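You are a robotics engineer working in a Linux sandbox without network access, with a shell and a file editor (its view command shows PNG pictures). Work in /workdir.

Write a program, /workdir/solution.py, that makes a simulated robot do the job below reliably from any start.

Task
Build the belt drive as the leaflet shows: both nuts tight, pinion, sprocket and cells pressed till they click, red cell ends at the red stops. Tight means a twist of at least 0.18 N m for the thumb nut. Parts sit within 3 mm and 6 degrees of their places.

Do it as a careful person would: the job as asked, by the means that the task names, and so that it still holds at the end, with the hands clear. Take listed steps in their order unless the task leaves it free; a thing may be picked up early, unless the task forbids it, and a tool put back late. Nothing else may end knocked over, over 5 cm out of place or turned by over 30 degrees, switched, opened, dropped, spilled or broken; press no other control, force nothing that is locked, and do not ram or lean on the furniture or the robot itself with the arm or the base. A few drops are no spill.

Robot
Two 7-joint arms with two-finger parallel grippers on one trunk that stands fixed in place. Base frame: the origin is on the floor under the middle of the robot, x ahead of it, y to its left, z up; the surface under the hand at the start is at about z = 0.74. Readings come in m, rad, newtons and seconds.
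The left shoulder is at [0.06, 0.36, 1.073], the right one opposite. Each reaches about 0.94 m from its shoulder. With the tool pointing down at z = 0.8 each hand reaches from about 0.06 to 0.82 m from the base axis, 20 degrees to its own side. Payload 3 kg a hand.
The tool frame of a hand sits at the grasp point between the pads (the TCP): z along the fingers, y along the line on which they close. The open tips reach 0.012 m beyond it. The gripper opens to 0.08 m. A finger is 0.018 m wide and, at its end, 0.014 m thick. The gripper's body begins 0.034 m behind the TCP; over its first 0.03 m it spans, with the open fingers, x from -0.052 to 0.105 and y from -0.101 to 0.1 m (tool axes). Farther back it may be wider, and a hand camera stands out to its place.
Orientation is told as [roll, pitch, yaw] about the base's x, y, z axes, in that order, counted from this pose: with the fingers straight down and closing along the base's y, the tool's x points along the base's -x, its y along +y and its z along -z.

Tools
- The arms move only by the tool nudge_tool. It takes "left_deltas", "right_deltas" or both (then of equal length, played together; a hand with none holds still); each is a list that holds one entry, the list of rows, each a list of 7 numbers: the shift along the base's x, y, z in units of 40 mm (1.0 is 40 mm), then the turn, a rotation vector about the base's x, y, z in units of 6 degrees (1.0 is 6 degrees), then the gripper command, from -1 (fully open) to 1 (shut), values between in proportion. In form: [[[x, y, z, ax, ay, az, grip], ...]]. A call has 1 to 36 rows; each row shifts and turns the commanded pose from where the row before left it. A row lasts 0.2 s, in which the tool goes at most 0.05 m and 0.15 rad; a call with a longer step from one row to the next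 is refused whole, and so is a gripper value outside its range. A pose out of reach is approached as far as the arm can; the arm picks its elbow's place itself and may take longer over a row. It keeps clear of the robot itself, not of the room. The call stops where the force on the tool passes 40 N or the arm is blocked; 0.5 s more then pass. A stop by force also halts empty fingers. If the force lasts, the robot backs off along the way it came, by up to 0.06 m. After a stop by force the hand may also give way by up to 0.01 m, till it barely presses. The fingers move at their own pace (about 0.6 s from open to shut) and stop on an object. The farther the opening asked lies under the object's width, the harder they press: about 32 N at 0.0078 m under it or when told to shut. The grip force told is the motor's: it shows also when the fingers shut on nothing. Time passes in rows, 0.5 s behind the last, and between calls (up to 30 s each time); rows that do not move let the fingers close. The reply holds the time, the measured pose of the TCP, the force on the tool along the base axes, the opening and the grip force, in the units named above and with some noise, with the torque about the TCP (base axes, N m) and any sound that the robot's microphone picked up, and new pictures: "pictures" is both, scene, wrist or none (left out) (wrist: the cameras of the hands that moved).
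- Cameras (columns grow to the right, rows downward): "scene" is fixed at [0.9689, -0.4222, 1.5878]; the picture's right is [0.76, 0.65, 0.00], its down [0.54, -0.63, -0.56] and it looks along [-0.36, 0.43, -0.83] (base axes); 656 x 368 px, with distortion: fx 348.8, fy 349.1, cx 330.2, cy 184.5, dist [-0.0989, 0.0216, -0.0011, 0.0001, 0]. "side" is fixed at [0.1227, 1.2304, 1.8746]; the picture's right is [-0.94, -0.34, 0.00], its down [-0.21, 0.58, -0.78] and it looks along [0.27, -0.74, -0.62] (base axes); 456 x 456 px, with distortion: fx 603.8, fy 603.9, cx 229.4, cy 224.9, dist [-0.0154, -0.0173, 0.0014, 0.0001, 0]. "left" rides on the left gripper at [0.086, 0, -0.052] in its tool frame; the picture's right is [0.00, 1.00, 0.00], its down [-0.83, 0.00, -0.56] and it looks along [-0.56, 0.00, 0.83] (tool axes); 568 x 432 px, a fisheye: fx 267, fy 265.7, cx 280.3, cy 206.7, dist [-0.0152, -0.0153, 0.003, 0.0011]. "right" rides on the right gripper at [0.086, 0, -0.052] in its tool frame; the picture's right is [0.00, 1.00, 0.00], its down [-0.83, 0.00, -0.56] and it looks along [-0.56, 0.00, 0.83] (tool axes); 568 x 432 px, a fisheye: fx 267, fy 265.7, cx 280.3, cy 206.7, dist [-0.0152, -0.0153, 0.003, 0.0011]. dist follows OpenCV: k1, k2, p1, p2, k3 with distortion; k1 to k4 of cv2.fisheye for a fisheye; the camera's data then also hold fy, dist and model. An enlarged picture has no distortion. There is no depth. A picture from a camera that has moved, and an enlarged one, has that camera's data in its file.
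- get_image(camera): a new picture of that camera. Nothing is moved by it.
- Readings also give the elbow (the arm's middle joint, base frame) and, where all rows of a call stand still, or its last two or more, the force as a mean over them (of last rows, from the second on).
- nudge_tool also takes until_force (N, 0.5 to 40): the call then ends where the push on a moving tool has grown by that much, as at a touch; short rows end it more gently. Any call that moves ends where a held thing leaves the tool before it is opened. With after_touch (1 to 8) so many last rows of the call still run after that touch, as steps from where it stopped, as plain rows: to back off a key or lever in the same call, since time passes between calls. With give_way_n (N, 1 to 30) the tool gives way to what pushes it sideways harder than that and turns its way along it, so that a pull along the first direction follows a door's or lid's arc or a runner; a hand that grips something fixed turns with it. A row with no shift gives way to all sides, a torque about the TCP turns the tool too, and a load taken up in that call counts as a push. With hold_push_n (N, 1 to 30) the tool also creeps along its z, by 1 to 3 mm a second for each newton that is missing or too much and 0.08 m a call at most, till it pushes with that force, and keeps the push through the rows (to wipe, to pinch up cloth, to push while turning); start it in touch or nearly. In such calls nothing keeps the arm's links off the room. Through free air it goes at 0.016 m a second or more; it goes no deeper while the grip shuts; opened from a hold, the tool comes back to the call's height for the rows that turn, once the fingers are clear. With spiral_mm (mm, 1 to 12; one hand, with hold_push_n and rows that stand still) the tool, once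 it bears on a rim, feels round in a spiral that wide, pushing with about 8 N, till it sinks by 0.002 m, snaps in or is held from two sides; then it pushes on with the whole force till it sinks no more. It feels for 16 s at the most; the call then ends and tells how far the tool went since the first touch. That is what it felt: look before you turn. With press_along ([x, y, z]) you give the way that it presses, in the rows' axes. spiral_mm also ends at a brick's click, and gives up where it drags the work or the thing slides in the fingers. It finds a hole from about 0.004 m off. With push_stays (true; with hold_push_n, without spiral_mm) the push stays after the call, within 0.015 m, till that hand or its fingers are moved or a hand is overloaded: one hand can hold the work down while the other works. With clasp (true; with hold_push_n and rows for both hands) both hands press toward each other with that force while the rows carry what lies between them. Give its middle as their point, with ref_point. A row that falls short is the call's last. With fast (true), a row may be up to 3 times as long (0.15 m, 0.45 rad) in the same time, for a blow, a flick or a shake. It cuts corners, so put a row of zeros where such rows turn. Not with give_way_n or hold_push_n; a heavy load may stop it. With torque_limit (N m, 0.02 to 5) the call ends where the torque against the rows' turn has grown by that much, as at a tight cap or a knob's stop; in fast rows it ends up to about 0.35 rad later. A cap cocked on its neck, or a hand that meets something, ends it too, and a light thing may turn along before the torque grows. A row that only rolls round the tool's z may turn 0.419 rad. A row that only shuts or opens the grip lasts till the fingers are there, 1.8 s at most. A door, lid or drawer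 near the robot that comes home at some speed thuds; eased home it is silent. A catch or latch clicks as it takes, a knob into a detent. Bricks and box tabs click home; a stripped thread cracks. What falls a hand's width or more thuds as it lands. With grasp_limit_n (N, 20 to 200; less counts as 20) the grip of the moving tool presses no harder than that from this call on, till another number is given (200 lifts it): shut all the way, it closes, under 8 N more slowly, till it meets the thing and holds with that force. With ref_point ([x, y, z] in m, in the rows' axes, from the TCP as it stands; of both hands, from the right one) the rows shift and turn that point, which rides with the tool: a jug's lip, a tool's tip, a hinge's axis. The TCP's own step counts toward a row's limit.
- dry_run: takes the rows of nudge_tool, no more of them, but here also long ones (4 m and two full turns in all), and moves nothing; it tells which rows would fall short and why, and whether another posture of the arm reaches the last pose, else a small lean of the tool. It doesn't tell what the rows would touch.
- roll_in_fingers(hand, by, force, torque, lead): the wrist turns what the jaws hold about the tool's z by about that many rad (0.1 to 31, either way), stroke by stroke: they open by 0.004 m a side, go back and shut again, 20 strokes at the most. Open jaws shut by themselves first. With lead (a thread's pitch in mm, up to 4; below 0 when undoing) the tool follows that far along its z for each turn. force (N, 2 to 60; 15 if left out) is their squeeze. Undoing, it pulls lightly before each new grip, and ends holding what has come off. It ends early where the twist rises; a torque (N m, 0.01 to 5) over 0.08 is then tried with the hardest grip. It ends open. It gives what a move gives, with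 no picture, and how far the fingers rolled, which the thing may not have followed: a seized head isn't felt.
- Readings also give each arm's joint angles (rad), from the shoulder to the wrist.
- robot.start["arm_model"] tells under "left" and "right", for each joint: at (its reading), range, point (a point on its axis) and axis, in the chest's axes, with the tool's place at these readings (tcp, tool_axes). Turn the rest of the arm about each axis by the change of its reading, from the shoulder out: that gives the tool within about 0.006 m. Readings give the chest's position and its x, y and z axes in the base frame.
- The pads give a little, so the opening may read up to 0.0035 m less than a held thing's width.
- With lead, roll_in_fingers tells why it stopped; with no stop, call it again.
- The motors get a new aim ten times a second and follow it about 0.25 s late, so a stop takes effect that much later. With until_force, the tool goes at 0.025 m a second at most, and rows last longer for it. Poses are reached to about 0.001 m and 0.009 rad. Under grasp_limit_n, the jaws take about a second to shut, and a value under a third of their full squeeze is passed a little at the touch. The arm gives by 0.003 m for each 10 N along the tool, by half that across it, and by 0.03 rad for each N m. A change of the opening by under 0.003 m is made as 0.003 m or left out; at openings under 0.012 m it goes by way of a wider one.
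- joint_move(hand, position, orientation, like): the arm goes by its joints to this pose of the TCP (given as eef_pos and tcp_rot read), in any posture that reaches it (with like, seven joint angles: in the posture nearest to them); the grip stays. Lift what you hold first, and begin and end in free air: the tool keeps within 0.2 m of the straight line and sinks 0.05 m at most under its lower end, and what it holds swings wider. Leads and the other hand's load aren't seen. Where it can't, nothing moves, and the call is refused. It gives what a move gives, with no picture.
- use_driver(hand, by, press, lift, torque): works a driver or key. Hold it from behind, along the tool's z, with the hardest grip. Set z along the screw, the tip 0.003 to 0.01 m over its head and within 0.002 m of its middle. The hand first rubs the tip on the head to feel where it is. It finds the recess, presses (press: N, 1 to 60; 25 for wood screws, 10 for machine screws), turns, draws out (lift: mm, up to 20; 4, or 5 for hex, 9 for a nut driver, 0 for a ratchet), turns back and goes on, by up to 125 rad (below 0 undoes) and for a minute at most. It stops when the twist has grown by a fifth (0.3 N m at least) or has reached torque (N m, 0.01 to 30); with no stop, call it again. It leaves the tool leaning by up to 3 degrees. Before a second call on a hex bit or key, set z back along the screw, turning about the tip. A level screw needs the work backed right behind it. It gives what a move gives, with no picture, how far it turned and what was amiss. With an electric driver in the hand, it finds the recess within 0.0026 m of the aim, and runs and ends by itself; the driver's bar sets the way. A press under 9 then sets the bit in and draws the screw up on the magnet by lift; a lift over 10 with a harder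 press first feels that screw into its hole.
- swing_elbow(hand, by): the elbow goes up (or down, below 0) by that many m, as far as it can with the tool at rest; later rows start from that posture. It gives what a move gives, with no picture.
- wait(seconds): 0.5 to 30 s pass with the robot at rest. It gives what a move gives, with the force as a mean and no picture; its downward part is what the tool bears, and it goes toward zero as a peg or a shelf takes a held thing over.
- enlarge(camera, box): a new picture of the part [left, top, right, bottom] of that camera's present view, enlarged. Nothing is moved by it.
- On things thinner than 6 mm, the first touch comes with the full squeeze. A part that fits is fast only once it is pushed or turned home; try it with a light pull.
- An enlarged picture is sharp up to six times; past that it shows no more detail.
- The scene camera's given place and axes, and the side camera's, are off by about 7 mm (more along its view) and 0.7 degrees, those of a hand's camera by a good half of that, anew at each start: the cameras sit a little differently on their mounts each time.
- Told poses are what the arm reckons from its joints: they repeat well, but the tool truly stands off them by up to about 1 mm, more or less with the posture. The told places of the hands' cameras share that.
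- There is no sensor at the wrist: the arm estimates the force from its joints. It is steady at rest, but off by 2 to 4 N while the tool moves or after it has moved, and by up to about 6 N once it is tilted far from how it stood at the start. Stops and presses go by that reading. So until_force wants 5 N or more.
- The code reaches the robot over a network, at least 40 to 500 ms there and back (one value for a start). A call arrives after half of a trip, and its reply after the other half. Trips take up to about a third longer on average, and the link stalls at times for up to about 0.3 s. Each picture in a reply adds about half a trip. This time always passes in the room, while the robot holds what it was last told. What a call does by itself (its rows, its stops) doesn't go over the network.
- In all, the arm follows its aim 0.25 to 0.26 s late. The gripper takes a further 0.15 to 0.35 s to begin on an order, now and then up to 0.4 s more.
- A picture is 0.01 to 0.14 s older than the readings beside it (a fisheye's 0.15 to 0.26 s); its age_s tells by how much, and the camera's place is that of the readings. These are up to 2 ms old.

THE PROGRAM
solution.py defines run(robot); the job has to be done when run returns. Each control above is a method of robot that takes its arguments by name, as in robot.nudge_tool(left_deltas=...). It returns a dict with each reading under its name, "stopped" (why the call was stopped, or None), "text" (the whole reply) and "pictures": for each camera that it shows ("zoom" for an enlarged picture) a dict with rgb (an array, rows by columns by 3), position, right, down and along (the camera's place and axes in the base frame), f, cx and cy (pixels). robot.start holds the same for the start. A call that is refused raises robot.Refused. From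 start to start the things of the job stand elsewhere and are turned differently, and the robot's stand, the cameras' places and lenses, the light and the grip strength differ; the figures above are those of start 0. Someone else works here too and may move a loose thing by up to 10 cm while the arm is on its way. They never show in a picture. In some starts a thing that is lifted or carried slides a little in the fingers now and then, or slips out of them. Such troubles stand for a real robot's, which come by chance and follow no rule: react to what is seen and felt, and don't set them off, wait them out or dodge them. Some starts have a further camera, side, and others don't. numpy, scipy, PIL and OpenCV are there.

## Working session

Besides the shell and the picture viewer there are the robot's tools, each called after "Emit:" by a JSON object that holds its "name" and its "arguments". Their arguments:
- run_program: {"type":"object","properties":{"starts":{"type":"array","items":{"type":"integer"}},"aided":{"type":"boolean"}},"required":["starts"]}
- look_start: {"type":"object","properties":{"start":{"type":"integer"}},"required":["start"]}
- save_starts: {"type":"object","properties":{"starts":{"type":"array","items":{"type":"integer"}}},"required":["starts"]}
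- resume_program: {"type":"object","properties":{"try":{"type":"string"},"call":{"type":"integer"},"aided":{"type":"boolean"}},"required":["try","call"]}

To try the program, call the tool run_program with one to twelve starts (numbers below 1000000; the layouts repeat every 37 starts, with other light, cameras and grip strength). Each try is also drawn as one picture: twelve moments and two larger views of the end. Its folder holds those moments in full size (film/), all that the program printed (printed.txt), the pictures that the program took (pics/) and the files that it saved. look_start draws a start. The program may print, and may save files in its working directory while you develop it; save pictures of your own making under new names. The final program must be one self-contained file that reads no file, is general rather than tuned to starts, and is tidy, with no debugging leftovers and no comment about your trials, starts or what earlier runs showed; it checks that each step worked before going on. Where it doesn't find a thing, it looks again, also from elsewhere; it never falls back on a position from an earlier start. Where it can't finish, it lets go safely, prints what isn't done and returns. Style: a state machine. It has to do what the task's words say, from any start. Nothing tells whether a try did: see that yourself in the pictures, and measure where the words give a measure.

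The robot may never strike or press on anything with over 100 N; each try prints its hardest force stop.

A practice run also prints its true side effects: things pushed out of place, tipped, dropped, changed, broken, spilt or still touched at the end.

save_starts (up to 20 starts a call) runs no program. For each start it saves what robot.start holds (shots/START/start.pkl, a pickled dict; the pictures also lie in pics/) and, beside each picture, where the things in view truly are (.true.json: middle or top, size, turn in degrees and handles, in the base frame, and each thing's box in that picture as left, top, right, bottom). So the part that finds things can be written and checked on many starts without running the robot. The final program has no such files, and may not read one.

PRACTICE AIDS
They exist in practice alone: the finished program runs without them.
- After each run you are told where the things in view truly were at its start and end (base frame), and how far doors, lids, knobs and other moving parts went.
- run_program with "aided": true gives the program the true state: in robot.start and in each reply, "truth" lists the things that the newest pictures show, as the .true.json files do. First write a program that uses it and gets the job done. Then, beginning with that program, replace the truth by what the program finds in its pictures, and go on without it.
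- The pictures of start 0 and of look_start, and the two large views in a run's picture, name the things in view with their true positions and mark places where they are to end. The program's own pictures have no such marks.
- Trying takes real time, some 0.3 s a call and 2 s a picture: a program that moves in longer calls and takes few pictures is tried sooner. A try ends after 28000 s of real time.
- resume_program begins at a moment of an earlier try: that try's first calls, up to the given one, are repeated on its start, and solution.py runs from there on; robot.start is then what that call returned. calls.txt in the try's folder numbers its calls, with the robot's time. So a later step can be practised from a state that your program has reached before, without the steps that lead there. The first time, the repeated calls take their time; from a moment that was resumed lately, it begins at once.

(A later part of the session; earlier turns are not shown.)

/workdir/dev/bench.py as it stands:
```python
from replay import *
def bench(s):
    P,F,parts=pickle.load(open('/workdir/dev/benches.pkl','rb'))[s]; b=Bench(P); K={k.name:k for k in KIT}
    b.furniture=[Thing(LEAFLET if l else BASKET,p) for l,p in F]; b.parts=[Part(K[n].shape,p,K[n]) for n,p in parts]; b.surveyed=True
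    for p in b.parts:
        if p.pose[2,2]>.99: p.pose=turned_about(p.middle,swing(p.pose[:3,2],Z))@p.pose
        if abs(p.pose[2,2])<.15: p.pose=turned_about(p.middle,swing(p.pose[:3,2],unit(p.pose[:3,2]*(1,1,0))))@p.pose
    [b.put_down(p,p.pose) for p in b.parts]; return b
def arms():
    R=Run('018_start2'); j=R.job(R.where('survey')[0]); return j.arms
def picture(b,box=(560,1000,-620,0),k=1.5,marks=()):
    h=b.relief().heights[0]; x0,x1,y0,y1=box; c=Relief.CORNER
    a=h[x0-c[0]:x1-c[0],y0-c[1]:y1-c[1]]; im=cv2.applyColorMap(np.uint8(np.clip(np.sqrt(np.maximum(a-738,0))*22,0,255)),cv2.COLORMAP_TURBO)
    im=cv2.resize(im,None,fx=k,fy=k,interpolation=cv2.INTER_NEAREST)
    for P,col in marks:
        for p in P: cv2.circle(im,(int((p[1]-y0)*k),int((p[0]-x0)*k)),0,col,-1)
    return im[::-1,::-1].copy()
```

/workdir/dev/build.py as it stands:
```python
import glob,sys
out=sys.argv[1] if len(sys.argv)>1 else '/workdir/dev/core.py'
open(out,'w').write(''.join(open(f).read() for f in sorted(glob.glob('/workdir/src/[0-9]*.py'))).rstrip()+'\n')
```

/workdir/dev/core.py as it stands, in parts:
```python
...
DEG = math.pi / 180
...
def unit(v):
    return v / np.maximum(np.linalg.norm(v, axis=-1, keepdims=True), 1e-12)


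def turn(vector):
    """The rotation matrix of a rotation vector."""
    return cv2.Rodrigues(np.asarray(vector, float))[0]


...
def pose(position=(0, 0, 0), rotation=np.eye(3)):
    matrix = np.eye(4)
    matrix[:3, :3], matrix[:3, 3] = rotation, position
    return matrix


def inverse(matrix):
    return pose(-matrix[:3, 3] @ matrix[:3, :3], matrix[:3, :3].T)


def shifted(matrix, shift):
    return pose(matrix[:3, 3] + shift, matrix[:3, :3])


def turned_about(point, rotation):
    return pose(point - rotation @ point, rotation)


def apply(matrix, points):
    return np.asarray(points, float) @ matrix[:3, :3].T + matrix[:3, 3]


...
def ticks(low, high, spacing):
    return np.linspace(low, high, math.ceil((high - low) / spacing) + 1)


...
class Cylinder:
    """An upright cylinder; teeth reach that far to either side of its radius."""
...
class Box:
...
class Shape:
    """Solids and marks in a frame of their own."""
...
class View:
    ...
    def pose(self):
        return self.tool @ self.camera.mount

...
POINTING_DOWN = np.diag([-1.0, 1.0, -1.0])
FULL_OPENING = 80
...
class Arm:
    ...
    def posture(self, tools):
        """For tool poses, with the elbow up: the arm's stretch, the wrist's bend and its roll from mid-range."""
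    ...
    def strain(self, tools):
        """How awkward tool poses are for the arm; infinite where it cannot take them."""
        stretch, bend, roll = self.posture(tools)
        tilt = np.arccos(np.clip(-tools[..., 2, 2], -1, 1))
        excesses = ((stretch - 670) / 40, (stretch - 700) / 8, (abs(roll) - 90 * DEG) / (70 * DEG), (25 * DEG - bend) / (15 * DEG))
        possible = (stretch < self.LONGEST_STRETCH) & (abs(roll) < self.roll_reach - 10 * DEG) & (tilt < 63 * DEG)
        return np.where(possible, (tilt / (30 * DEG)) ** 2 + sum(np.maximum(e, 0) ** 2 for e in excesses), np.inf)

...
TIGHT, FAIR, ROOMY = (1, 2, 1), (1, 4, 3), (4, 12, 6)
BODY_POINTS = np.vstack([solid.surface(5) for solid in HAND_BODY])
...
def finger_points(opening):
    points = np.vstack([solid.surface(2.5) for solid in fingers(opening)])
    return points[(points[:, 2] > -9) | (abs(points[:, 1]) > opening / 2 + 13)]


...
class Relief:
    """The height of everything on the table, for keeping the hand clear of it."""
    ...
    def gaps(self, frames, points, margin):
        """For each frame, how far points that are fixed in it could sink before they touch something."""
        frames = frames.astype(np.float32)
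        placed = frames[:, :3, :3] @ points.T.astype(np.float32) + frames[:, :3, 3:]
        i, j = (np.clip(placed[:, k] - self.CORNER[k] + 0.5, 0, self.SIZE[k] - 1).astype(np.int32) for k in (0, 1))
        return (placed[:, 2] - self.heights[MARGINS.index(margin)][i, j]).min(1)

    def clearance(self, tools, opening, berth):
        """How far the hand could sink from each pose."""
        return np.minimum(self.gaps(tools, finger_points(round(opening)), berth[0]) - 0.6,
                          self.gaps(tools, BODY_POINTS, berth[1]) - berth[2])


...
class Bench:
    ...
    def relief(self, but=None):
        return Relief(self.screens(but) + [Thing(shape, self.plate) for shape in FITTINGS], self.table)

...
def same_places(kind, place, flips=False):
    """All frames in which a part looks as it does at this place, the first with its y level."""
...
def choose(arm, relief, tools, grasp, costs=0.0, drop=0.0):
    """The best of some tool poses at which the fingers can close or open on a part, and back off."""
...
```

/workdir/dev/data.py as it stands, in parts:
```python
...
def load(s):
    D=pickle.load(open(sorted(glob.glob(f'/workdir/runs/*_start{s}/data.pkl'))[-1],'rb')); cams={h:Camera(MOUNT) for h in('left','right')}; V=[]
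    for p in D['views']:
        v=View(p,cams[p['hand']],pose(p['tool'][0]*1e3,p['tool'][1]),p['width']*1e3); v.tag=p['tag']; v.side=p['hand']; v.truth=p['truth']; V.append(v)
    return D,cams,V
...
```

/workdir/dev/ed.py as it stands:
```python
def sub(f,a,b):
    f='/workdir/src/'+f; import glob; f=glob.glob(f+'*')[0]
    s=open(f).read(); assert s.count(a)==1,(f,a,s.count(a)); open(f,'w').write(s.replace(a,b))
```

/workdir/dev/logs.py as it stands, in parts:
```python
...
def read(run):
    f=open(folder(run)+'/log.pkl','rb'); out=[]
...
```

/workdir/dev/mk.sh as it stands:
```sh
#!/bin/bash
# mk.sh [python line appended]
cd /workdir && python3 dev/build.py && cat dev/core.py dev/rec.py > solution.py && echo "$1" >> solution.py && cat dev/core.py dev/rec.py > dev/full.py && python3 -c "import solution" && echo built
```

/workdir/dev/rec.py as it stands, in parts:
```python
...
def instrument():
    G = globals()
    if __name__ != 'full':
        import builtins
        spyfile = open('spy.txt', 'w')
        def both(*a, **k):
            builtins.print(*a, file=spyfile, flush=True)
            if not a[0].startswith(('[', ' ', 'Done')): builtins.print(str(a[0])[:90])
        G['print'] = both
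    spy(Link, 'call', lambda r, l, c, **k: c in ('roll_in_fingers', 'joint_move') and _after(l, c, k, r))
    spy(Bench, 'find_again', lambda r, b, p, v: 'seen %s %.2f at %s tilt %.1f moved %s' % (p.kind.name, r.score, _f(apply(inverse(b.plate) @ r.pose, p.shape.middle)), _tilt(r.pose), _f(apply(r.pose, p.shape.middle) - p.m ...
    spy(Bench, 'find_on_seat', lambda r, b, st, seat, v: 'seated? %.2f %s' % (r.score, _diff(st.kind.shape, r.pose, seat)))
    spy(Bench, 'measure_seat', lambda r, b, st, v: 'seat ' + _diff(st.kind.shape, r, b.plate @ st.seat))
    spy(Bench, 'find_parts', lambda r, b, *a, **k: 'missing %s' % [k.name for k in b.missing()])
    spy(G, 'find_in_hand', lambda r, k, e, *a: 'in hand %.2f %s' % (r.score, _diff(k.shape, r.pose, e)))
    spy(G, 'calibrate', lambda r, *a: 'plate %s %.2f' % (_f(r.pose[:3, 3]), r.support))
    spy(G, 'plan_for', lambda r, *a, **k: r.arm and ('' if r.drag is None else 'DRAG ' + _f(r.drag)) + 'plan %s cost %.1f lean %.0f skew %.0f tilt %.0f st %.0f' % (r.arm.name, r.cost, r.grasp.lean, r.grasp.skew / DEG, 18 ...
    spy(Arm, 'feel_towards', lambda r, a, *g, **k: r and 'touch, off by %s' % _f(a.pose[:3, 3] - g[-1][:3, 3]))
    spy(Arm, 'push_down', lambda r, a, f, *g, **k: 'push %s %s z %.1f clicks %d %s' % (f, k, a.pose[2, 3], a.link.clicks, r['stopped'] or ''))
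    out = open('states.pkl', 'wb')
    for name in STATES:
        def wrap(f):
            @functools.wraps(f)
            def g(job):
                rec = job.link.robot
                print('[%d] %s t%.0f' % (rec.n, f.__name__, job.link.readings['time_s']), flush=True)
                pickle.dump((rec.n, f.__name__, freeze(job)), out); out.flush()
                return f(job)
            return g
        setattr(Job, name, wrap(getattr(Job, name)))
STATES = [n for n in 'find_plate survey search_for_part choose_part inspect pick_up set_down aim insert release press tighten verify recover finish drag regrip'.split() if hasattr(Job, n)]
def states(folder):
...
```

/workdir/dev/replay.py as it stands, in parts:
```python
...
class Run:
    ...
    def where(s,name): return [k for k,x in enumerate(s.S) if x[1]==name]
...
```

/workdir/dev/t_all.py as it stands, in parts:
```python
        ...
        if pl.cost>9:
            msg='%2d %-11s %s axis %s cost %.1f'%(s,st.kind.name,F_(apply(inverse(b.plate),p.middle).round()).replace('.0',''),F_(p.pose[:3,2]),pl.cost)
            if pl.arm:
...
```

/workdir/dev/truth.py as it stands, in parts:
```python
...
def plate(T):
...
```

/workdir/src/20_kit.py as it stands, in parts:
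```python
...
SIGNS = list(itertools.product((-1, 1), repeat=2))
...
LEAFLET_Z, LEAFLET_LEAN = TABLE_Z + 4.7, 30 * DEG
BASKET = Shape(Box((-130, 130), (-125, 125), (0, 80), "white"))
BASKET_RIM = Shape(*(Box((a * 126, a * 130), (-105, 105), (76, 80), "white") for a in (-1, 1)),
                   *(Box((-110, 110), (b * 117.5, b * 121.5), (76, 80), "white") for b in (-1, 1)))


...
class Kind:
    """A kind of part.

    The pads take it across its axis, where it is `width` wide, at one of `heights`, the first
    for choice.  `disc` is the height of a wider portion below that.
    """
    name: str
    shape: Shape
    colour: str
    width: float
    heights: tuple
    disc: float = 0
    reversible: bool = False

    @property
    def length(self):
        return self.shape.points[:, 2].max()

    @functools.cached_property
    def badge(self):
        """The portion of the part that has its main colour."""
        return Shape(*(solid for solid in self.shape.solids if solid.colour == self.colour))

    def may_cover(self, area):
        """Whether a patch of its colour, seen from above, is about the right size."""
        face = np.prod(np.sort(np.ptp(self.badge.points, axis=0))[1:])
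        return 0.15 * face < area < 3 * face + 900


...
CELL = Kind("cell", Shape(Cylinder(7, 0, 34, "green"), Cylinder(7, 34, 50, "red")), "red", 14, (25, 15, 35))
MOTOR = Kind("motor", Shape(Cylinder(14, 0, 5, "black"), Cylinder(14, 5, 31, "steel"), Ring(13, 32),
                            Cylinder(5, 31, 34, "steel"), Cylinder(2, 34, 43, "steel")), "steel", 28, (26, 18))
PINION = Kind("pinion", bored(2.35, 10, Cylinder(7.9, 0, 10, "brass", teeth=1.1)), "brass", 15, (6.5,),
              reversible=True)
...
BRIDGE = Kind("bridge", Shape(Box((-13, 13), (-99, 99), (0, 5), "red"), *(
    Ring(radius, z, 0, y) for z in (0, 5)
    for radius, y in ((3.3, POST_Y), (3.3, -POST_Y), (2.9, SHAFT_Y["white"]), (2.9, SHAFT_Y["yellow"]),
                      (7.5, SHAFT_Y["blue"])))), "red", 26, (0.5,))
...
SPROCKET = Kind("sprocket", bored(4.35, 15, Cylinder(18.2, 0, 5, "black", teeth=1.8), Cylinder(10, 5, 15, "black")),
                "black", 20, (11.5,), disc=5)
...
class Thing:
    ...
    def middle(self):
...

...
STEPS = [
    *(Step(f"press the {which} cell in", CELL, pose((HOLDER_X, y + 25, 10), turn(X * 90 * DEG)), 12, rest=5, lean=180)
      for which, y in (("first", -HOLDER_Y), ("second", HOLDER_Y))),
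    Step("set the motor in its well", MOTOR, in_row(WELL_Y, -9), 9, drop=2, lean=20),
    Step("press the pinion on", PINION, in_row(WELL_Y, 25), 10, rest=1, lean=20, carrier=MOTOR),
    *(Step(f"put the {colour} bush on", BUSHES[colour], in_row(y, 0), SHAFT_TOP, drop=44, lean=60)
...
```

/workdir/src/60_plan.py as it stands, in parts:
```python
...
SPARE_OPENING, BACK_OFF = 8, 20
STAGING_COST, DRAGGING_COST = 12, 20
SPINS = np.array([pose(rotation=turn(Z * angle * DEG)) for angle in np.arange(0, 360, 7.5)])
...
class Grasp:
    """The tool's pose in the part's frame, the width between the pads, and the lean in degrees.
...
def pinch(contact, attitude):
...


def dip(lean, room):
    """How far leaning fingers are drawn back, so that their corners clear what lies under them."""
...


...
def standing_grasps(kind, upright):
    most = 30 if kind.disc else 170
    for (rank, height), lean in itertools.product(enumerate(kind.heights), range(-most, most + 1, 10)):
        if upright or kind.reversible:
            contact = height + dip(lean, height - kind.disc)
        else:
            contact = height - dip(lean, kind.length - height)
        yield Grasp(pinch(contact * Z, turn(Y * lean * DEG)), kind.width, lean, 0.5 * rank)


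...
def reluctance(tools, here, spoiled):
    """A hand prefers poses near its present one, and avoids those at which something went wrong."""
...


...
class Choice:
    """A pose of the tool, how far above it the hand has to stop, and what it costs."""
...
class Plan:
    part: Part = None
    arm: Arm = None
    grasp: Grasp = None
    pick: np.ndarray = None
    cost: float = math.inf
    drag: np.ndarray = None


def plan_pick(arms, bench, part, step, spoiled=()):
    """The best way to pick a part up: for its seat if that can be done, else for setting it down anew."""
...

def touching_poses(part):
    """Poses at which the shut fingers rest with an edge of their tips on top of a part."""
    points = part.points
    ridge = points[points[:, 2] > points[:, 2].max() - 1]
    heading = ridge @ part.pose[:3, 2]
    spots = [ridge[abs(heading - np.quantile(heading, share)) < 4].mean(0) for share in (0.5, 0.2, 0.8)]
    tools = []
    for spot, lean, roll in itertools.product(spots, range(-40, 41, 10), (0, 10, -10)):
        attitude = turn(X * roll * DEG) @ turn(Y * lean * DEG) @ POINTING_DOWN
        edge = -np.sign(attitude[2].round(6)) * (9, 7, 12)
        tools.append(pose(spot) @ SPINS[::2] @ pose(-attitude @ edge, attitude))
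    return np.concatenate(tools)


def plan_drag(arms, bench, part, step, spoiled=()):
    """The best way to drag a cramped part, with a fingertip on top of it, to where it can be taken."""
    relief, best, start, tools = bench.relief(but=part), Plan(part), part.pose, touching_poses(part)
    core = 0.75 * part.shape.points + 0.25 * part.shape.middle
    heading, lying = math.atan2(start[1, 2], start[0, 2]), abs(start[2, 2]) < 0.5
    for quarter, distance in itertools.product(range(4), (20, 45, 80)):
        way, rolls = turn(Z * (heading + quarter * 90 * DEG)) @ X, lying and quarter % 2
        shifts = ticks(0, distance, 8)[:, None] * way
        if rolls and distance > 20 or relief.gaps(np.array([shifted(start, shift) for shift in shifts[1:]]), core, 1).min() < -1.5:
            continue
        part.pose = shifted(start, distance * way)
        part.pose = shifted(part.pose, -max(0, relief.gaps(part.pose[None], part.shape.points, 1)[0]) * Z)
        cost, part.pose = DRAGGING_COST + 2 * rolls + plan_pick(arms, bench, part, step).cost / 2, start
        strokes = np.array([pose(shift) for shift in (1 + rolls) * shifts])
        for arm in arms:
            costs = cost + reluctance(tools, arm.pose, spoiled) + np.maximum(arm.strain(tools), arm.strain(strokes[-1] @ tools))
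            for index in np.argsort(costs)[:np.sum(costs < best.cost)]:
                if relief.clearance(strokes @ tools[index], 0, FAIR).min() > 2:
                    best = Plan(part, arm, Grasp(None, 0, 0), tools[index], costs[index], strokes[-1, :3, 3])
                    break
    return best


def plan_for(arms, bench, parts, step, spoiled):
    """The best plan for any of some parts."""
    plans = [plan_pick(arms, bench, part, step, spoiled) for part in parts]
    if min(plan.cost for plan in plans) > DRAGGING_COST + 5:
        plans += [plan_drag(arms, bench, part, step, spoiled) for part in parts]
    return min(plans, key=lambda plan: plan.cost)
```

```bash
cd /workdir/dev && python3 - <<'E'
from ed import sub
import re
sub('20_kit','''BASKET = Shape(Box((-130, 130), (-125, 125), (0, 80), "white"))
BASKET_RIM = Shape(*(Box((a * 126, a * 130), (-105, 105), (76, 80), "white") for a in (-1, 1)),
                   *(Box((-110, 110), (b * 117.5, b * 121.5), (76, 80), "white") for b in (-1, 1)))
''','''BASKET = Shape(Box((-132, 132), (-107, 107), (0, 80), "white"), Box((-112, 112), (-127, 127), (0, 80), "white"),
               *(Cylinder(20, 0, 80, "white", a * 112, b * 107) for a, b in SIGNS))
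BASKET_RIM = Shape(*(Box((a * 128.5, a * 131.5), (-100, 100), (79.5, 80), "white") for a in (-1, 1)),
                   *(Box((-105, 105), (b * 123.5, b * 126.5), (79.5, 80), "white") for b in (-1, 1)))
''')
sub('60_plan','''    for (rank, height), lean in itertools.product(enumerate(kind.heights), range(-most, most + 1, 10)):
        if upright or kind.reversible:
            contact = height + dip(lean, height - kind.disc)
        else:
            contact = height - dip(lean, kind.length - height)
        yield Grasp(pinch(contact * Z, turn(Y * lean * DEG)), kind.width, lean, 0.5 * rank)
''','''    for (rank, height), lean, back in itertools.product(enumerate(kind.heights), range(-most, most + 1, 10), (0, 3.5)):
        if upright or kind.reversible:
            contact = height + max(back, dip(lean, height - kind.disc))
        else:
            contact = height - max(back, dip(lean, kind.length - height))
        yield Grasp(pinch(contact * Z, turn(Y * lean * DEG)), kind.width, lean, 0.5 * rank + 2 * back)
''')
s=open('/workdir/src/60_plan.py').read()
i=s.index('def touching_poses'); j=s.index('def plan_for')
s=s[:i]+'''def pushing_poses():
    """Poses of the shut hand with the lowest portion of its fingertips at the origin, to push along x; and their costs."""
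    tips, tools, costs = finger_points(0), [], []
    for quarter, skew, lean, roll in itertools.product(range(4), (0, 20, -20), range(-45, 46, 15), range(-24, 25, 8)):
        attitude = turn(Z * (90 * quarter + skew) * DEG) @ turn(X * roll * DEG) @ turn(Y * lean * DEG) @ POINTING_DOWN
        points = tips @ attitude.T
        toe = points[points[:, 2] < points[:, 2].min() + 6]
        tools.append(pose(-np.array([toe[:, 0].max(), toe[:, 1].mean(), toe[:, 2].min()]), attitude))
        costs.append(abs(skew) / 10 + 8 * max(0, -attitude[0, 2]) + 20 / (np.ptp(toe[:, 1]) + 1))
    return np.array(tools), np.array(costs)


def choose_push(arm, part, reliefs, way, distance, spoiled):
    """How the shut fingers can come down behind a part and push it some distance."""
    everything, surroundings, alone = reliefs
    middle, (poses, costs) = np.append(part.middle[:2], part.points[:, 2].min()), pushing_poses()
    at_part = pose(middle, turn(Z * math.atan2(way[1], way[0]))) @ poses
    costs = costs + np.maximum(*(arm.strain(pose(shift * way) @ at_part) for shift in (-20, distance)))
    at_part, costs, best = at_part[costs < 25], costs[costs < 25], Choice()
    depths = -alone.gaps(at_part, finger_points(0), 1)
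    for behind in (12, 22, 32):
        starts = pose(-behind * way) @ at_part
        lifts = 1 - everything.clearance(starts, 0, FAIR)
        for index in np.flatnonzero(depths - lifts > 6):
            stroke = np.array([shifted(starts[index], shift * way) for shift in ticks(0, distance + 5, 5)])
            lift = max(lifts[index], 1 - surroundings.clearance(stroke, 0, FAIR).min())
            tool, bite = shifted(starts[index], lift * Z), depths[index] - lift
            cost = costs[index] + behind / 20 + max(0, 10 - bite) + reluctance(tool, arm.pose, spoiled)
            if bite > 6 and cost < best.cost:
                best = Choice(tool, 0.0, cost)
    return best


def plan_push(arms, bench, part, step, spoiled):
    """The best way to push a cramped part to where it can be taken, or at least toward the plate."""
    reliefs = bench.relief(), bench.relief(but=part), Relief([part], -math.inf)
    start, core, best = part.pose, 0.75 * part.shape.points + 0.25 * part.shape.middle, Plan(part)
    heading = math.atan2(start[1, 2], start[0, 2]) * (abs(start[2, 2]) < 0.5)
    for eighth, distance in itertools.product(range(8), (20, 45, 75)):
        way = turn(Z * (heading + eighth * 45 * DEG)) @ X
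        path = np.array([shifted(start, shift * way) for shift in ticks(5, distance, 5)])
        if reliefs[1].gaps(path, core, 1).min() < -1.5:
            continue
        choice, arm = min(((choose_push(arm, part, reliefs, way, distance, spoiled), arm) for arm in arms),
                          key=lambda option: option[0].cost)
        inward = unit(bench.plate[:3, 3] - part.middle) @ way * distance
        cost = PUSHING_COST + choice.cost / 2 - inward / 30
        if cost < best.cost:
            part.pose = shifted(path[-1], -max(0, reliefs[1].gaps(path[-1:], part.shape.points, 1)[0]) * Z)
            cost, part.pose = cost + min(plan_pick(arms, bench, part, step).cost, 50) / 3, start
        if cost < best.cost:
            best = Plan(part, arm, Grasp(None, 0, 0), choice.tool, cost, (distance + 5) * way)
    return best


'''+s[j:]
s=s.replace('DRAGGING_COST','PUSHING_COST').replace('plan_drag','plan_push').replace('drag: np.ndarray','push: np.ndarray').replace('def pushing_poses','@functools.cache\ndef pushing_poses')
open('/workdir/src/60_plan.py','w').write(s)
E
sed -i "s/r.drag is None else 'DRAG ' + _f(r.drag)/r.push is None else 'PUSH ' + _f(r.push)/; s/ drag regrip/ push_out regrip/" rec.py; ./mk.sh; python3 - <<'E'
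from bench import *
B=pickle.load(open('benches.pkl','rb'))
for lay,(P,F,parts) in B.items() if isinstance(B,dict) else enumerate(B):
    F[1]=(False,P@pose((124.2,-494.6,-21)))
pickle.dump(B,open('benches.pkl','wb'))
E
cat > t_push.py <<'E'
from bench import *
A=arms(); ims=[]
for s in map(int,sys.argv[1:]):
    b=bench(s)
    for st in STEPS:
        parts=[p for p in b.parts if p.kind is st.kind and not p.fitted]
        if st.kind in (MOTOR,PINION,BRIDGE,SPROCKET): 
            parts[0].pose=b.plate@st.seat; parts[0].fitted=True; continue
        for rnd in range(4):
            t0=time.process_time(); pl=plan_for(A,b,parts,st,[]); p=pl.part
            if pl.cost>19 or rnd:
                msg='%2d %-11s %s axis %s cost %.1f'%(s,st.kind.name,F_(apply(inverse(b.plate),p.middle).round()).replace('.0',''),F_(p.pose[:3,2]),pl.cost)
                if pl.arm: msg+=' %s lean %.0f skew %.0f z%s y%s st %.0f %s'%(pl.arm.name[0],pl.grasp.lean,pl.grasp.skew/DEG,F_(pl.pick[:3,2]),F_(pl.pick[:3,1]),pl.arm.posture(pl.pick)[0],'' if pl.push is None else 'PUSH'+F_(pl.push))
                print(msg,'%.0fs'%(time.process_time()-t0),flush=True)
            if pl.push is None: break
            py=int(b.plate[1,3]); fp=apply(pl.pick,finger_points(0)); fp=fp[fp[:,2]<fp[:,2].min()+6]
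            im=picture(b,(700,980,py-440,py-160),1.6,[(apply(pl.pick,BODY_POINTS[BODY_POINTS[:,2]>-60]),(0,0,0)),(fp,(255,255,255)),(fp+pl.push,(255,0,255))]); cv2.putText(im,str(s),(5,25),0,.8,(255,255,255),2); ims.append(im)
            T=shifted(p.pose,pl.push-5*unit(pl.push)); p.pose=shifted(T,-max(0,b.relief(but=p).gaps(T[None],p.shape.points,1)[0])*Z)
        p.pose=b.plate@st.seat; p.fitted=True
while len(ims)%4: ims.append(ims[0]*0)
if ims: cv2.imwrite('/tmp/push%s.png'%sys.argv[1],np.vstack([np.hstack(ims[i:i+4]) for i in range(0,len(ims),4)]))
E
python3 t_push.py 9 12 21 0 1 > /tmp/o1 2>&1 & python3 t_push.py 24 27 31 33 16 > /tmp/o2 2>&1; wait; cat /tmp/o1 /tmp/o2
```

```text
built
 9 cell        (150,-327,-5) axis (1.0,-0.3,0.0) cost 40.3 r lean 0 skew 0 z(0.2,-0.4,-0.9) y(0.2,0.9,-0.4) st 610 PUSH(24.2,-6.3,0.0) 7s
 9 cell        (169,-332,-5) axis (1.0,-0.3,0.0) cost 41.5 r lean 0 skew 0 z(0.0,-0.4,-0.9) y(-0.1,0.9,-0.4) st 646 PUSH(24.2,-6.3,0.0) 5s
 9 cell        (188,-337,-5) axis (1.0,-0.3,0.0) cost 42.2 r lean 0 skew 0 z(0.1,-0.4,-0.9) y(-0.2,0.9,-0.4) st 679 PUSH(12.6,-21.6,0.0) 3s
 9 cell        (199,-354,-5) axis (1.0,-0.3,0.0) cost inf 1s
12 cell        (177,-271,-14) axis (-0.1,-1.0,-0.0) cost 39.2 r lean 0 skew 0 z(0.3,-0.0,-1.0) y(0.1,1.0,0.0) st 689 PUSH(-2.1,-24.9,0.0) 3s
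12 cell        (176,-291,-14) axis (-0.1,-1.0,-0.0) cost inf 2s
21 cell        (227,-341,-14) axis (0.6,0.8,-0.0) cost inf 1s
 0 cell        (160,-327,-5) axis (0.9,0.4,0.0) cost 22.1 r lean inf skew 0 z(0.3,-0.5,-0.8) y(-0.9,-0.4,0.0) st 662  2s
 0 cell        (220,-224,-14) axis (0.1,1.0,-0.0) cost 22.9 r lean inf skew 0 z(0.6,-0.0,-0.8) y(-0.1,-1.0,0.0) st 669  1s
 1 cell        (135,-338,-5) axis (-0.9,0.4,-0.0) cost 21.3 r lean inf skew 14 z(-0.1,-0.5,-0.9) y(-1.0,0.2,-0.0) st 697  1s
 1 cell        (206,-188,-14) axis (0.0,-1.0,-0.0) cost 21.9 r lean inf skew 0 z(0.3,0.0,-1.0) y(-0.0,1.0,0.0) st 705  1s
 1 thumb nut   (177,166,-13) axis (0.0,0.0,1.0) cost 21.8 l lean -10 skew 0 z(0.2,0.0,-1.0) y(-0.0,1.0,-0.0) st 678  0s
24 cell        (209,-333,-14) axis (-0.4,-0.9,0.0) cost inf 1s
27 cell        (186,-293,-14) axis (-0.0,-1.0,-0.0) cost 39.4 r lean 0 skew 0 z(0.1,-0.0,-1.0) y(1.0,-0.0,0.1) st 696 PUSH(-0.5,-25.0,0.0) 4s
27 cell        (186,-313,-14) axis (-0.0,-1.0,-0.0) cost 39.4 r lean 0 skew 0 z(0.1,-0.0,-1.0) y(1.0,-0.0,0.1) st 692 PUSH(-0.5,-25.0,0.0) 2s
27 cell        (185,-333,-14) axis (-0.0,-1.0,-0.0) cost inf 1s
31 white gear  (176,-285,-7) axis (0.3,-0.0,1.0) cost 22.4 r lean 0 skew 0 z(0.3,-0.0,-1.0) y(1.0,-0.0,0.3) st 653 PUSH(0.0,50.0,0.0) 4s
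31 white gear  (176,-240,-7) axis (0.3,-0.0,1.0) cost 1.8 r lean -20 skew 0 z(0.1,0.0,-1.0) y(-0.1,1.0,0.0) st 693  0s
33 white gear  (186,-294,-9) axis (0.2,-0.0,1.0) cost 23.0 r lean 0 skew 0 z(0.3,-0.4,-0.9) y(0.0,0.9,-0.4) st 678 PUSH(0.0,80.0,0.0) 2s
33 white gear  (186,-219,-9) axis (0.2,-0.0,1.0) cost 1.9 r lean -20 skew 0 z(0.2,0.1,-1.0) y(-0.2,1.0,0.0) st 693  0s
16 yellow bush (184,-33,-15) axis (-1.0,0.2,0.0) cost 27.3 l lean 0 skew 0 z(0.5,-0.2,-0.9) y(-0.1,-1.0,0.1) st 705 PUSH(7.5,49.4,0.0) 4s
16 yellow bush (191,12,-15) axis (-1.0,0.2,0.0) cost 11.3 l lean -60 skew 0 z(0.5,-0.1,-0.9) y(-0.2,-1.0,0.0) st 681  1s
```

```bash
cd /workdir/dev && cat > t_map.py <<'E'
from bench import *
A=arms()[1:]
for s in map(int,sys.argv[1:]):
    b=bench(s); p=max((p for p in b.parts if p.kind is CELL),key=lambda p:p.middle[0]); T0=p.pose; m=apply(inverse(b.plate),p.middle); print(s,'py',b.plate[1,3].round(),F_(m),F_(T0[:3,2]))
    a=T0[:3,2]*np.sign(T0[1,2] if s!=9 else -T0[0,2]); n=np.cross(Z,a)
    print('  a',F_(a),'n',F_(n)); ns=(-24,-16,-8,0,8,16,24,32,40)
    print('     '+''.join('%6d'%x for x in ns))
    for da in (0,15,30):
        row=[]
        for dn in ns:
            p.pose=shifted(T0,da*a+dn*n); g=b.relief(but=p).gaps(p.pose[None],.75*p.shape.points+.25*p.shape.middle,1)[0]
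            row.append('     X' if g<-1.5 else '%6.0f'%plan_pick(A,b,p,STEPS[0]).cost)
        print('  %3d'%da+''.join(row),flush=True)
E
python3 t_map.py 9 12 21 > /tmp/o1 2>&1 & python3 t_map.py 24 27 > /tmp/o2 2>&1; wait; cat /tmp/o1 /tmp/o2
```

```text
9 py -57.0 (149.8,-326.9,-5.1) (1.0,-0.3,0.0)
  a (-1.0,0.3,-0.0) n (-0.3,-1.0,0.0)
        -24   -16    -8     0     8    16    24    32    40
    0    26    27   inf   inf   inf   inf   inf     X     X
   15    14    26    26    27    32    30   inf   inf     X
   30    14    15    18    25    23    24    24    23     X
12 py 93.0 (177.4,-270.8,-14.1) (-0.1,-1.0,-0.0)
  a (0.1,1.0,0.0) n (-1.0,0.1,0.0)
        -24   -16    -8     0     8    16    24    32    40
    0    25   inf   inf   inf     X     X     X     X     X
   15    14    12    19    21     X     X     X     X     X
   30    13    23    21    22     X     X     X     X     X
21 py 93.0 (227.4,-340.7,-14.1) (0.6,0.8,-0.0)
  a (0.6,0.8,-0.0) n (-0.8,0.6,0.0)
        -24   -16    -8     0     8    16    24    32    40
    0     X     X   inf   inf   inf   inf   inf   inf   inf
   15   inf   inf   inf   inf   inf   inf    29   inf   inf
   30   inf   inf   inf   inf   inf   inf   inf    26    24
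24 py -57.0 (209.4,-332.7,-14.1) (-0.4,-0.9,0.0)
  a (0.4,0.9,-0.0) n (-0.9,0.4,0.0)
        -24   -16    -8     0     8    16    24    32    40
    0   inf   inf   inf   inf   inf   inf   inf     X     X
   15   inf   inf   inf   inf    30   inf   inf   inf     X
   30   inf   inf   inf   inf   inf   inf   inf    10   inf
27 py 43.0 (186.0,-293.4,-14.1) (-0.0,-1.0,-0.0)
  a (0.0,1.0,0.0) n (-1.0,0.0,0.0)
        -24   -16    -8     0     8    16    24    32    40
    0     9     7     8   inf   inf     X     X     X     X
   15    11     7     8   inf   inf     X     X     X     X
   30    12     8     8    23    23     X     X     X     X
```

```bash
cd /workdir/dev && cat > t_sh.py <<'E'
from bench import *
A=arms()[1:]; arm=A[0]
for s in map(int,sys.argv[1:]):
    b=bench(s); p=max((p for p in b.parts if p.kind is CELL),key=lambda p:p.middle[0]); r=b.relief(but=p); print(s)
    F=same_places(CELL,p.pose)[0]@np.array([pose(rotation=turn(Z*a*DEG)) for a in np.arange(0,360,3)])
    for back in (0,2.5,4,5,6,7,8,9):
        best=(np.inf,); n=0
        for h,lean,skew in itertools.product((6,15,25,35,44),range(-170,171,10),(0,15,-15,30,-30)):
            if abs(lean)<30 or abs(lean)>150: continue
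            g=Grasp(pinch((np.sign(lean)*back,0,h),turn(Y*lean*DEG)),14,lean,0,skew*DEG)
            tools=turned_about(apply(p.pose,h*Z),turn(Z*g.skew))@F@g.tool
            c=choose(arm,r,tools,g,abs(skew)/8); n+=np.isfinite(c.cost)
            if c.cost<best[0]: best=(round(c.cost,1),h,lean,skew,F_(c.tool[:3,2]),F_(c.tool[:3,1]),round(float(arm.posture(c.tool)[0])))
        print('  back',back,n,best,flush=True)
E
python3 t_sh.py 9 12 21 > /tmp/o1 2>&1 & python3 t_sh.py 24 27 > /tmp/o2 2>&1; wait; cat /tmp/o1 /tmp/o2
```

```text
9
  back 0 0 (inf,)
  back 2.5 0 (inf,)
  back 4 0 (inf,)
  back 5 0 (inf,)
  back 6 0 (inf,)
  back 7 0 (inf,)
  back 8 6 (2.0, 6, -90, 0, '(-0.1,-0.3,-0.9)', '(0.2,0.9,-0.4)', 673)
  back 9 19 (2.0, 6, -90, 0, '(-0.1,-0.3,-0.9)', '(0.2,0.9,-0.4)', 673)
12
  back 0 0 (inf,)
  back 2.5 0 (inf,)
  back 4 0 (inf,)
  back 5 0 (inf,)
  back 6 0 (inf,)
  back 7 0 (inf,)
  back 8 6 (3.3, 44, -90, 0, '(-0.0,0.0,-1.0)', '(1.0,-0.1,-0.0)', 710)
  back 9 12 (1.4, 44, -90, 0, '(0.1,-0.0,-1.0)', '(1.0,-0.1,0.1)', 700)
21
  back 0 0 (inf,)
  back 2.5 0 (inf,)
  back 4 0 (inf,)
  back 5 0 (inf,)
  back 6 0 (inf,)
  back 7 0 (inf,)
  back 8 0 (inf,)
  back 9 0 (inf,)
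24
  back 0 0 (inf,)
  back 2.5 0 (inf,)
  back 4 0 (inf,)
  back 5 1 (7.1, 6, -100, 30, '(0.2,-0.2,-1.0)', '(1.0,0.1,0.2)', 705)
  back 6 1 (7.0, 6, -100, 30, '(0.2,-0.2,-1.0)', '(1.0,0.1,0.2)', 705)
  back 7 5 (6.5, 6, -100, 30, '(0.2,-0.2,-1.0)', '(1.0,0.1,0.2)', 695)
  back 8 9 (6.5, 6, -100, 30, '(0.2,-0.2,-1.0)', '(1.0,0.1,0.2)', 695)
  back 9 12 (6.4, 6, -100, 30, '(0.3,-0.2,-1.0)', '(1.0,0.1,0.3)', 686)
27
  back 0 0 (inf,)
  back 2.5 0 (inf,)
  back 4 0 (inf,)
  back 5 0 (inf,)
  back 6 0 (inf,)
  back 7 0 (inf,)
  back 8 6 (3.8, 25, -90, 0, '(-0.0,0.0,-1.0)', '(1.0,-0.0,-0.0)', 712)
  back 9 12 (1.2, 25, -90, 0, '(0.1,-0.0,-1.0)', '(1.0,-0.0,0.1)', 701)
```

```bash
cd /workdir/dev && cat > t_sh.py <<'E'
from bench import *
A=arms()[1:]; arm=A[0]
for s in map(int,sys.argv[1:]):
    b=bench(s); p=max((p for p in b.parts if p.kind is CELL),key=lambda p:p.middle[0]); r=b.relief(but=p); print(s)
    F=same_places(CELL,p.pose)[0]@np.array([pose(rotation=turn(Z*a*DEG)) for a in np.arange(0,360,3.75)])
    for o in (12,10,7):
        back=5+math.sqrt(49-o*o/4)
        best=(np.inf,); n=0
        for h,lean,skew in itertools.product((0,6,15,25,35,44,50),range(-170,171,10),(0,10,-10,20,-20)):
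            if abs(lean)<30 or abs(lean)>150: continue
            l=(abs(lean)-90)*DEG
            # lowest edge corner rests on the cell
            T=pinch((0,0,h),turn(Y*lean*DEG)); c=apply(T,[(9,0,12),(-9,0,12)]); k=np.argmin(c[:,0]*np.sign(lean)); c=c[k] if l else c.mean(0)
            T=shifted(T,np.array([np.sign(lean)*(back-5),0,h])-c)
            if l and h in (0,50): continue
            g=Grasp(T,o-8,90,0,0)
            tools=turned_about(apply(p.pose,h*Z),turn(Z*skew*DEG))@F@g.tool
            ok=np.isfinite(arm.strain(tools)); tools=tools[ok]
            if not len(tools): continue
            cost=arm.strain(tools)+abs(skew)/8+np.where(r.clearance(tools,o,FAIR)>0,0,np.where(r.clearance(tools,o,TIGHT)>0,5,np.inf)); n+=np.isfinite(cost).sum(); T=tools[cost.argmin()]
            if cost.min()<best[0]: best=(round(cost.min(),1),h,lean,skew,F_(T[:3,2]),F_(T[:3,1]),round(float(arm.posture(T)[0])))
        print('  opening',o,n,best,flush=True)
E
python3 t_sh.py 9 12 21 > /tmp/o1 2>&1 & python3 t_sh.py 24 27 > /tmp/o2 2>&1; wait; cat /tmp/o1 /tmp/o2
```

```text
9
  opening 12 150 (np.float64(0.6), 6, -90, 0, '(-0.1,-0.4,-0.9)', '(0.2,0.9,-0.4)', 675)
  opening 10 206 (np.float64(0.4), 0, -90, 0, '(-0.1,-0.3,-0.9)', '(0.2,0.9,-0.3)', 664)
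  opening 7 253 (np.float64(0.4), 6, -90, 0, '(-0.1,-0.3,-0.9)', '(0.2,0.9,-0.3)', 670)
12
  opening 12 74 (np.float64(1.3), 44, -70, 0, '(0.0,0.3,-0.9)', '(1.0,-0.1,-0.0)', 697)
  opening 10 160 (np.float64(0.8), 6, 80, 0, '(0.1,0.2,-1.0)', '(-1.0,0.1,-0.1)', 701)
  opening 7 266 (np.float64(0.4), 6, 80, 0, '(0.1,0.2,-1.0)', '(-1.0,0.1,-0.1)', 689)
21
  opening 12 0 (inf,)
  opening 10 0 (inf,)
  opening 7 0 (inf,)
24
  opening 12 13 (np.float64(3.5), 0, -90, 20, '(0.3,-0.0,-0.9)', '(0.9,-0.1,0.3)', 679)
  opening 10 16 (np.float64(3.5), 0, -90, 20, '(0.3,-0.0,-1.0)', '(1.0,-0.1,0.3)', 689)
  opening 7 21 (np.float64(3.5), 0, -90, 20, '(0.3,-0.0,-0.9)', '(0.9,-0.1,0.3)', 678)
27
  opening 12 42 (np.float64(2.2), 35, -80, 0, '(0.0,0.2,-1.0)', '(1.0,-0.0,-0.0)', 707)
  opening 10 123 (np.float64(0.9), 35, -80, 0, '(0.1,0.2,-1.0)', '(1.0,-0.0,0.1)', 694)
  opening 7 240 (np.float64(0.6), 35, -80, 0, '(0.1,0.2,-1.0)', '(1.0,-0.0,0.1)', 681)
```

```bash
cd /workdir/dev && cat > t_21.py <<'E'
from bench import *
A=arms()[1:]; arm=A[0]
b=bench(21); p=max((p for p in b.parts if p.kind is CELL),key=lambda p:p.middle[0]); r=b.relief(but=p); alone=Relief([p],-math.inf)
print(F_(p.middle),F_(p.pose[:3,2]))
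att=[(yaw,lean,roll,turn(Z*yaw*DEG)@turn(X*roll*DEG)@turn(Y*lean*DEG)@POINTING_DOWN) for yaw in range(0,360,10) for lean in range(-50,51,10) for roll in range(-25,26,5)]
for h in (25,35,42,48):
  for e in ((0,0),(0,12),(0,-12),(8,0),(-8,0)):
    spot=apply(p.pose,h*Z)+7*Z
    tools=np.array([pose(spot-a@(e[0],e[1],12),a) for *_,a in att]); c=arm.strain(tools); i=np.flatnonzero(np.isfinite(c))
    lift=-alone.gaps(tools[i],finger_points(0),1); tools[i,2,3]+=lift
    i=i[(r.clearance(tools[i],0,FAIR)>1)&(lift<2.5)]; i=i[np.argsort(c[i])]
    print(h,e,len(i),[(att[k][:3],round(float(c[k]),1)) for k in i[:5]], sorted(set(att[k][0] for k in i)))
E
python3 t_21.py
```

```text
(885.5,-247.2,746.9) (0.6,0.8,-0.0)
25 (0, 0) 0 [] []
25 (0, 12) 0 [] []
25 (0, -12) 0 [] []
25 (8, 0) 0 [] []
25 (-8, 0) 0 [] []
35 (0, 0) 0 [] []
35 (0, 12) 0 [] []
35 (0, -12) 0 [] []
35 (8, 0) 0 [] []
35 (-8, 0) 0 [] []
42 (0, 0) 0 [] []
42 (0, 12) 0 [] []
42 (0, -12) 0 [] []
42 (8, 0) 0 [] []
42 (-8, 0) 2 [((290, -20, 20), 2.3), ((290, -20, 15), 4.6)] [290]
48 (0, 0) 0 [] []
48 (0, 12) 0 [] []
48 (0, -12) 0 [] []
48 (8, 0) 0 [] []
48 (-8, 0) 1 [((280, -10, 20), 3.5)] [280]
```

```bash
cd /workdir/dev && python3 - <<'E'
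s=open('/workdir/src/60_plan.py').read()
i=s.index('@functools.cache\ndef pushing_poses'); j=s.index('def plan_for')
s=s[:i]+'''@functools.cache
def pushing_poses(opening):
    """Poses of the hand with the toe of a finger, or of both if shut, at the origin, to push along x; and their costs."""
    tools, costs, tips = [], [], finger_points(opening)
    for yaw, lean, roll in itertools.product(range(0, 360, 15), range(-40, 41, 10), range(-24, 25, 6)):
        attitude = turn(Z * yaw * DEG) @ turn(X * roll * DEG) @ turn(Y * lean * DEG) @ POINTING_DOWN
        for pusher in (tips[tips[:, 1] > 0], tips[tips[:, 1] < 0]) if opening else (tips,):
            points = pusher @ attitude.T
            toe = points[points[:, 2] < points[:, 2].min() + 6]
            tools.append(pose(-np.array([toe[:, 0].max(), toe[:, 1].mean(), toe[:, 2].min()]), attitude))
            costs.append(3 * abs(math.sin(2 * yaw * DEG)) + 8 * max(0, -attitude[0, 2]) + 40 / (np.ptp(toe[:, 1]) + 1))
    return np.array(tools), np.array(costs)


def pushes(arm, part, reliefs, way, spoiled):
    """The ways in which a finger can come down behind a part to push it: cost, tool, opening, and room to rise."""
    everything, _, alone = reliefs
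    frame = pose((*part.middle[:2], part.points[:, 2].min() + 1), turn(Z * math.atan2(way[1], way[0])))
    breadth = np.ptp(apply(inverse(frame), part.points)[:, 1])
    asides = (0, 16, -16) if breadth > 35 and abs(part.pose[2, 2]) < 0.5 else (0,)
    for opening, aside, behind in itertools.product((0, FULL_OPENING), asides, (12, 22, 32)):
        poses, costs = pushing_poses(opening)
        tools = frame @ pose((-behind, aside, 0)) @ poses
        costs = costs + arm.strain(tools) + behind / 20 + abs(aside) / 8
        possible = (costs < 30) & (everything.gaps(tools, BODY_POINTS[::50], FAIR[1]) > -12)
        tools, costs = tools[possible], costs[possible]
        tools[:, 2, 3] += 1 - everything.clearance(tools, opening, FAIR)
        bites = -alone.gaps(pose(behind * way) @ tools, finger_points(opening), 1)
        costs += np.maximum(10 - bites, 0) + reluctance(tools, arm.pose, spoiled)
        yield from ((cost, tool, opening) for cost, tool in zip(costs[bites > 5], tools[bites > 5]))


def plan_push(arms, bench, part, step, spoiled):
    """The best way to push a cramped part to where it can be taken, or at least toward the plate."""
    reliefs = bench.relief(), bench.relief(but=part), Relief([part], -math.inf)
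    start, core, best = part.pose, 0.75 * part.shape.points + 0.25 * part.shape.middle, Plan(part)
    heading = math.atan2(start[1, 2], start[0, 2]) * (abs(start[2, 2]) < 0.5)
    for eighth, arm in itertools.product(range(8), arms):
        way = turn(Z * (heading + eighth * 45 * DEG)) @ X
        options = sorted(pushes(arm, part, reliefs, way, spoiled), key=lambda option: option[0])
        for distance in (15, 35, 65):
            strokes = np.array([pose(shift * way) for shift in ticks(5, distance + 5, 5)])
            if reliefs[1].gaps(strokes[:-1] @ start, core, 1).min() < -1.5:
                break
            while options and (np.isinf(arm.strain(strokes[-1] @ options[0][1]))
                               or reliefs[1].clearance(strokes @ options[0][1], options[0][2], FAIR).min() < 0):
                options.pop(0)
            if not options:
                break
            cost, tool, opening = options[0]
            cost = PUSHING_COST + cost / 2 - unit(bench.plate[:3, 3] - part.middle) @ way * distance / 30
            if cost < best.cost:
                end = strokes[-2] @ start
                part.pose = shifted(end, -max(0, reliefs[1].gaps(end[None], part.shape.points, 1)[0]) * Z)
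                cost, part.pose = cost + min(plan_pick(arms, bench, part, step).cost, 50) / 3, start
            if cost < best.cost:
                best = Plan(part, arm, Grasp(None, opening, 0), tool, cost, strokes[-1, :3, 3])
    return best


'''+s[j:]
open('/workdir/src/60_plan.py','w').write(s)
E
./mk.sh; sed -i 's/finger_points(0)); fp=fp\[fp\[:,2\]<fp\[:,2\].min()+6\]/finger_points(pl.grasp.width)); fp=fp[finger_points(pl.grasp.width)[:,2]>10]/; s/else .PUSH.+F_(pl.push)/else "PUSH%d"%pl.grasp.width+F_(pl.push)/' t_push.py
python3 t_push.py 9 12 21 > /tmp/o1 2>&1 & python3 t_push.py 24 27 31 33 > /tmp/o2 2>&1; wait; cat /tmp/o1 /tmp/o2
```

```text
built
 9 cell        (150,-327,-5) axis (1.0,-0.3,0.0) cost 25.4 r lean 0 skew 0 z(-0.2,-0.3,-0.9) y(-1.0,0.3,0.1) st 643 PUSH80(17.7,67.7,0.0) 21s
 9 cell        (166,-264,-5) axis (1.0,-0.3,0.0) cost 7.1 r lean -90 skew 0 z(-0.0,-0.1,-1.0) y(0.3,1.0,-0.1) st 693  1s
12 cell        (177,-271,-14) axis (-0.1,-1.0,-0.0) cost 30.6 r lean 0 skew 0 z(0.6,-0.1,-0.8) y(-0.1,-1.0,0.0) st 635 PUSH80(5.9,69.7,0.0) 19s
12 cell        (183,-206,-14) axis (-0.1,-1.0,-0.0) cost 19.7 r lean inf skew 0 z(0.3,-0.0,-1.0) y(0.1,1.0,0.0) st 695  1s
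21 cell        (227,-341,-14) axis (0.6,0.8,-0.0) cost inf 3s
24 cell        (209,-333,-14) axis (-0.4,-0.9,0.0) cost 32.8 r lean 0 skew 0 z(0.4,-0.5,-0.8) y(-0.9,-0.1,-0.4) st 711 PUSH80(-13.3,37.7,0.0) 12s
24 cell        (198,-300,-14) axis (-0.4,-0.9,0.0) cost 12.8 r lean -80 skew 0 z(0.1,0.2,-1.0) y(0.9,-0.4,0.0) st 703  1s
27 cell        (186,-293,-14) axis (-0.0,-1.0,-0.0) cost 28.1 r lean 0 skew 0 z(0.4,0.2,-0.9) y(0.9,-0.0,0.4) st 675 PUSH80(13.9,-14.4,0.0) 16s
27 cell        (196,-304,-14) axis (-0.0,-1.0,-0.0) cost 7.5 r lean -90 skew 0 z(0.1,-0.0,-1.0) y(1.0,-0.0,0.1) st 697  1s
31 white gear  (176,-285,-7) axis (0.3,-0.0,1.0) cost 21.6 r lean 0 skew 0 z(0.3,-0.0,-0.9) y(0.0,1.0,0.0) st 649 PUSH80(0.0,70.0,0.0) 7s
31 white gear  (176,-220,-7) axis (0.3,-0.0,1.0) cost 1.9 r lean -20 skew 0 z(0.1,0.0,-1.0) y(-0.1,1.0,0.0) st 697  0s
33 white gear  (186,-294,-9) axis (0.2,-0.0,1.0) cost 23.5 r lean 0 skew 0 z(0.2,-0.4,-0.9) y(0.0,0.9,-0.4) st 692 PUSH0(0.0,70.0,0.0) 8s
33 white gear  (186,-229,-9) axis (0.2,-0.0,1.0) cost 1.8 r lean -20 skew 0 z(0.2,0.1,-1.0) y(-0.2,1.0,0.0) st 691  0s
```

```bash
cd /workdir/dev && python3 -c "
import cv2,numpy as np
cv2.imwrite('/tmp/a.png',np.vstack([cv2.imread('/tmp/push9.png'),cv2.imread('/tmp/push24.png')]))"
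```

```text
(no output)
```

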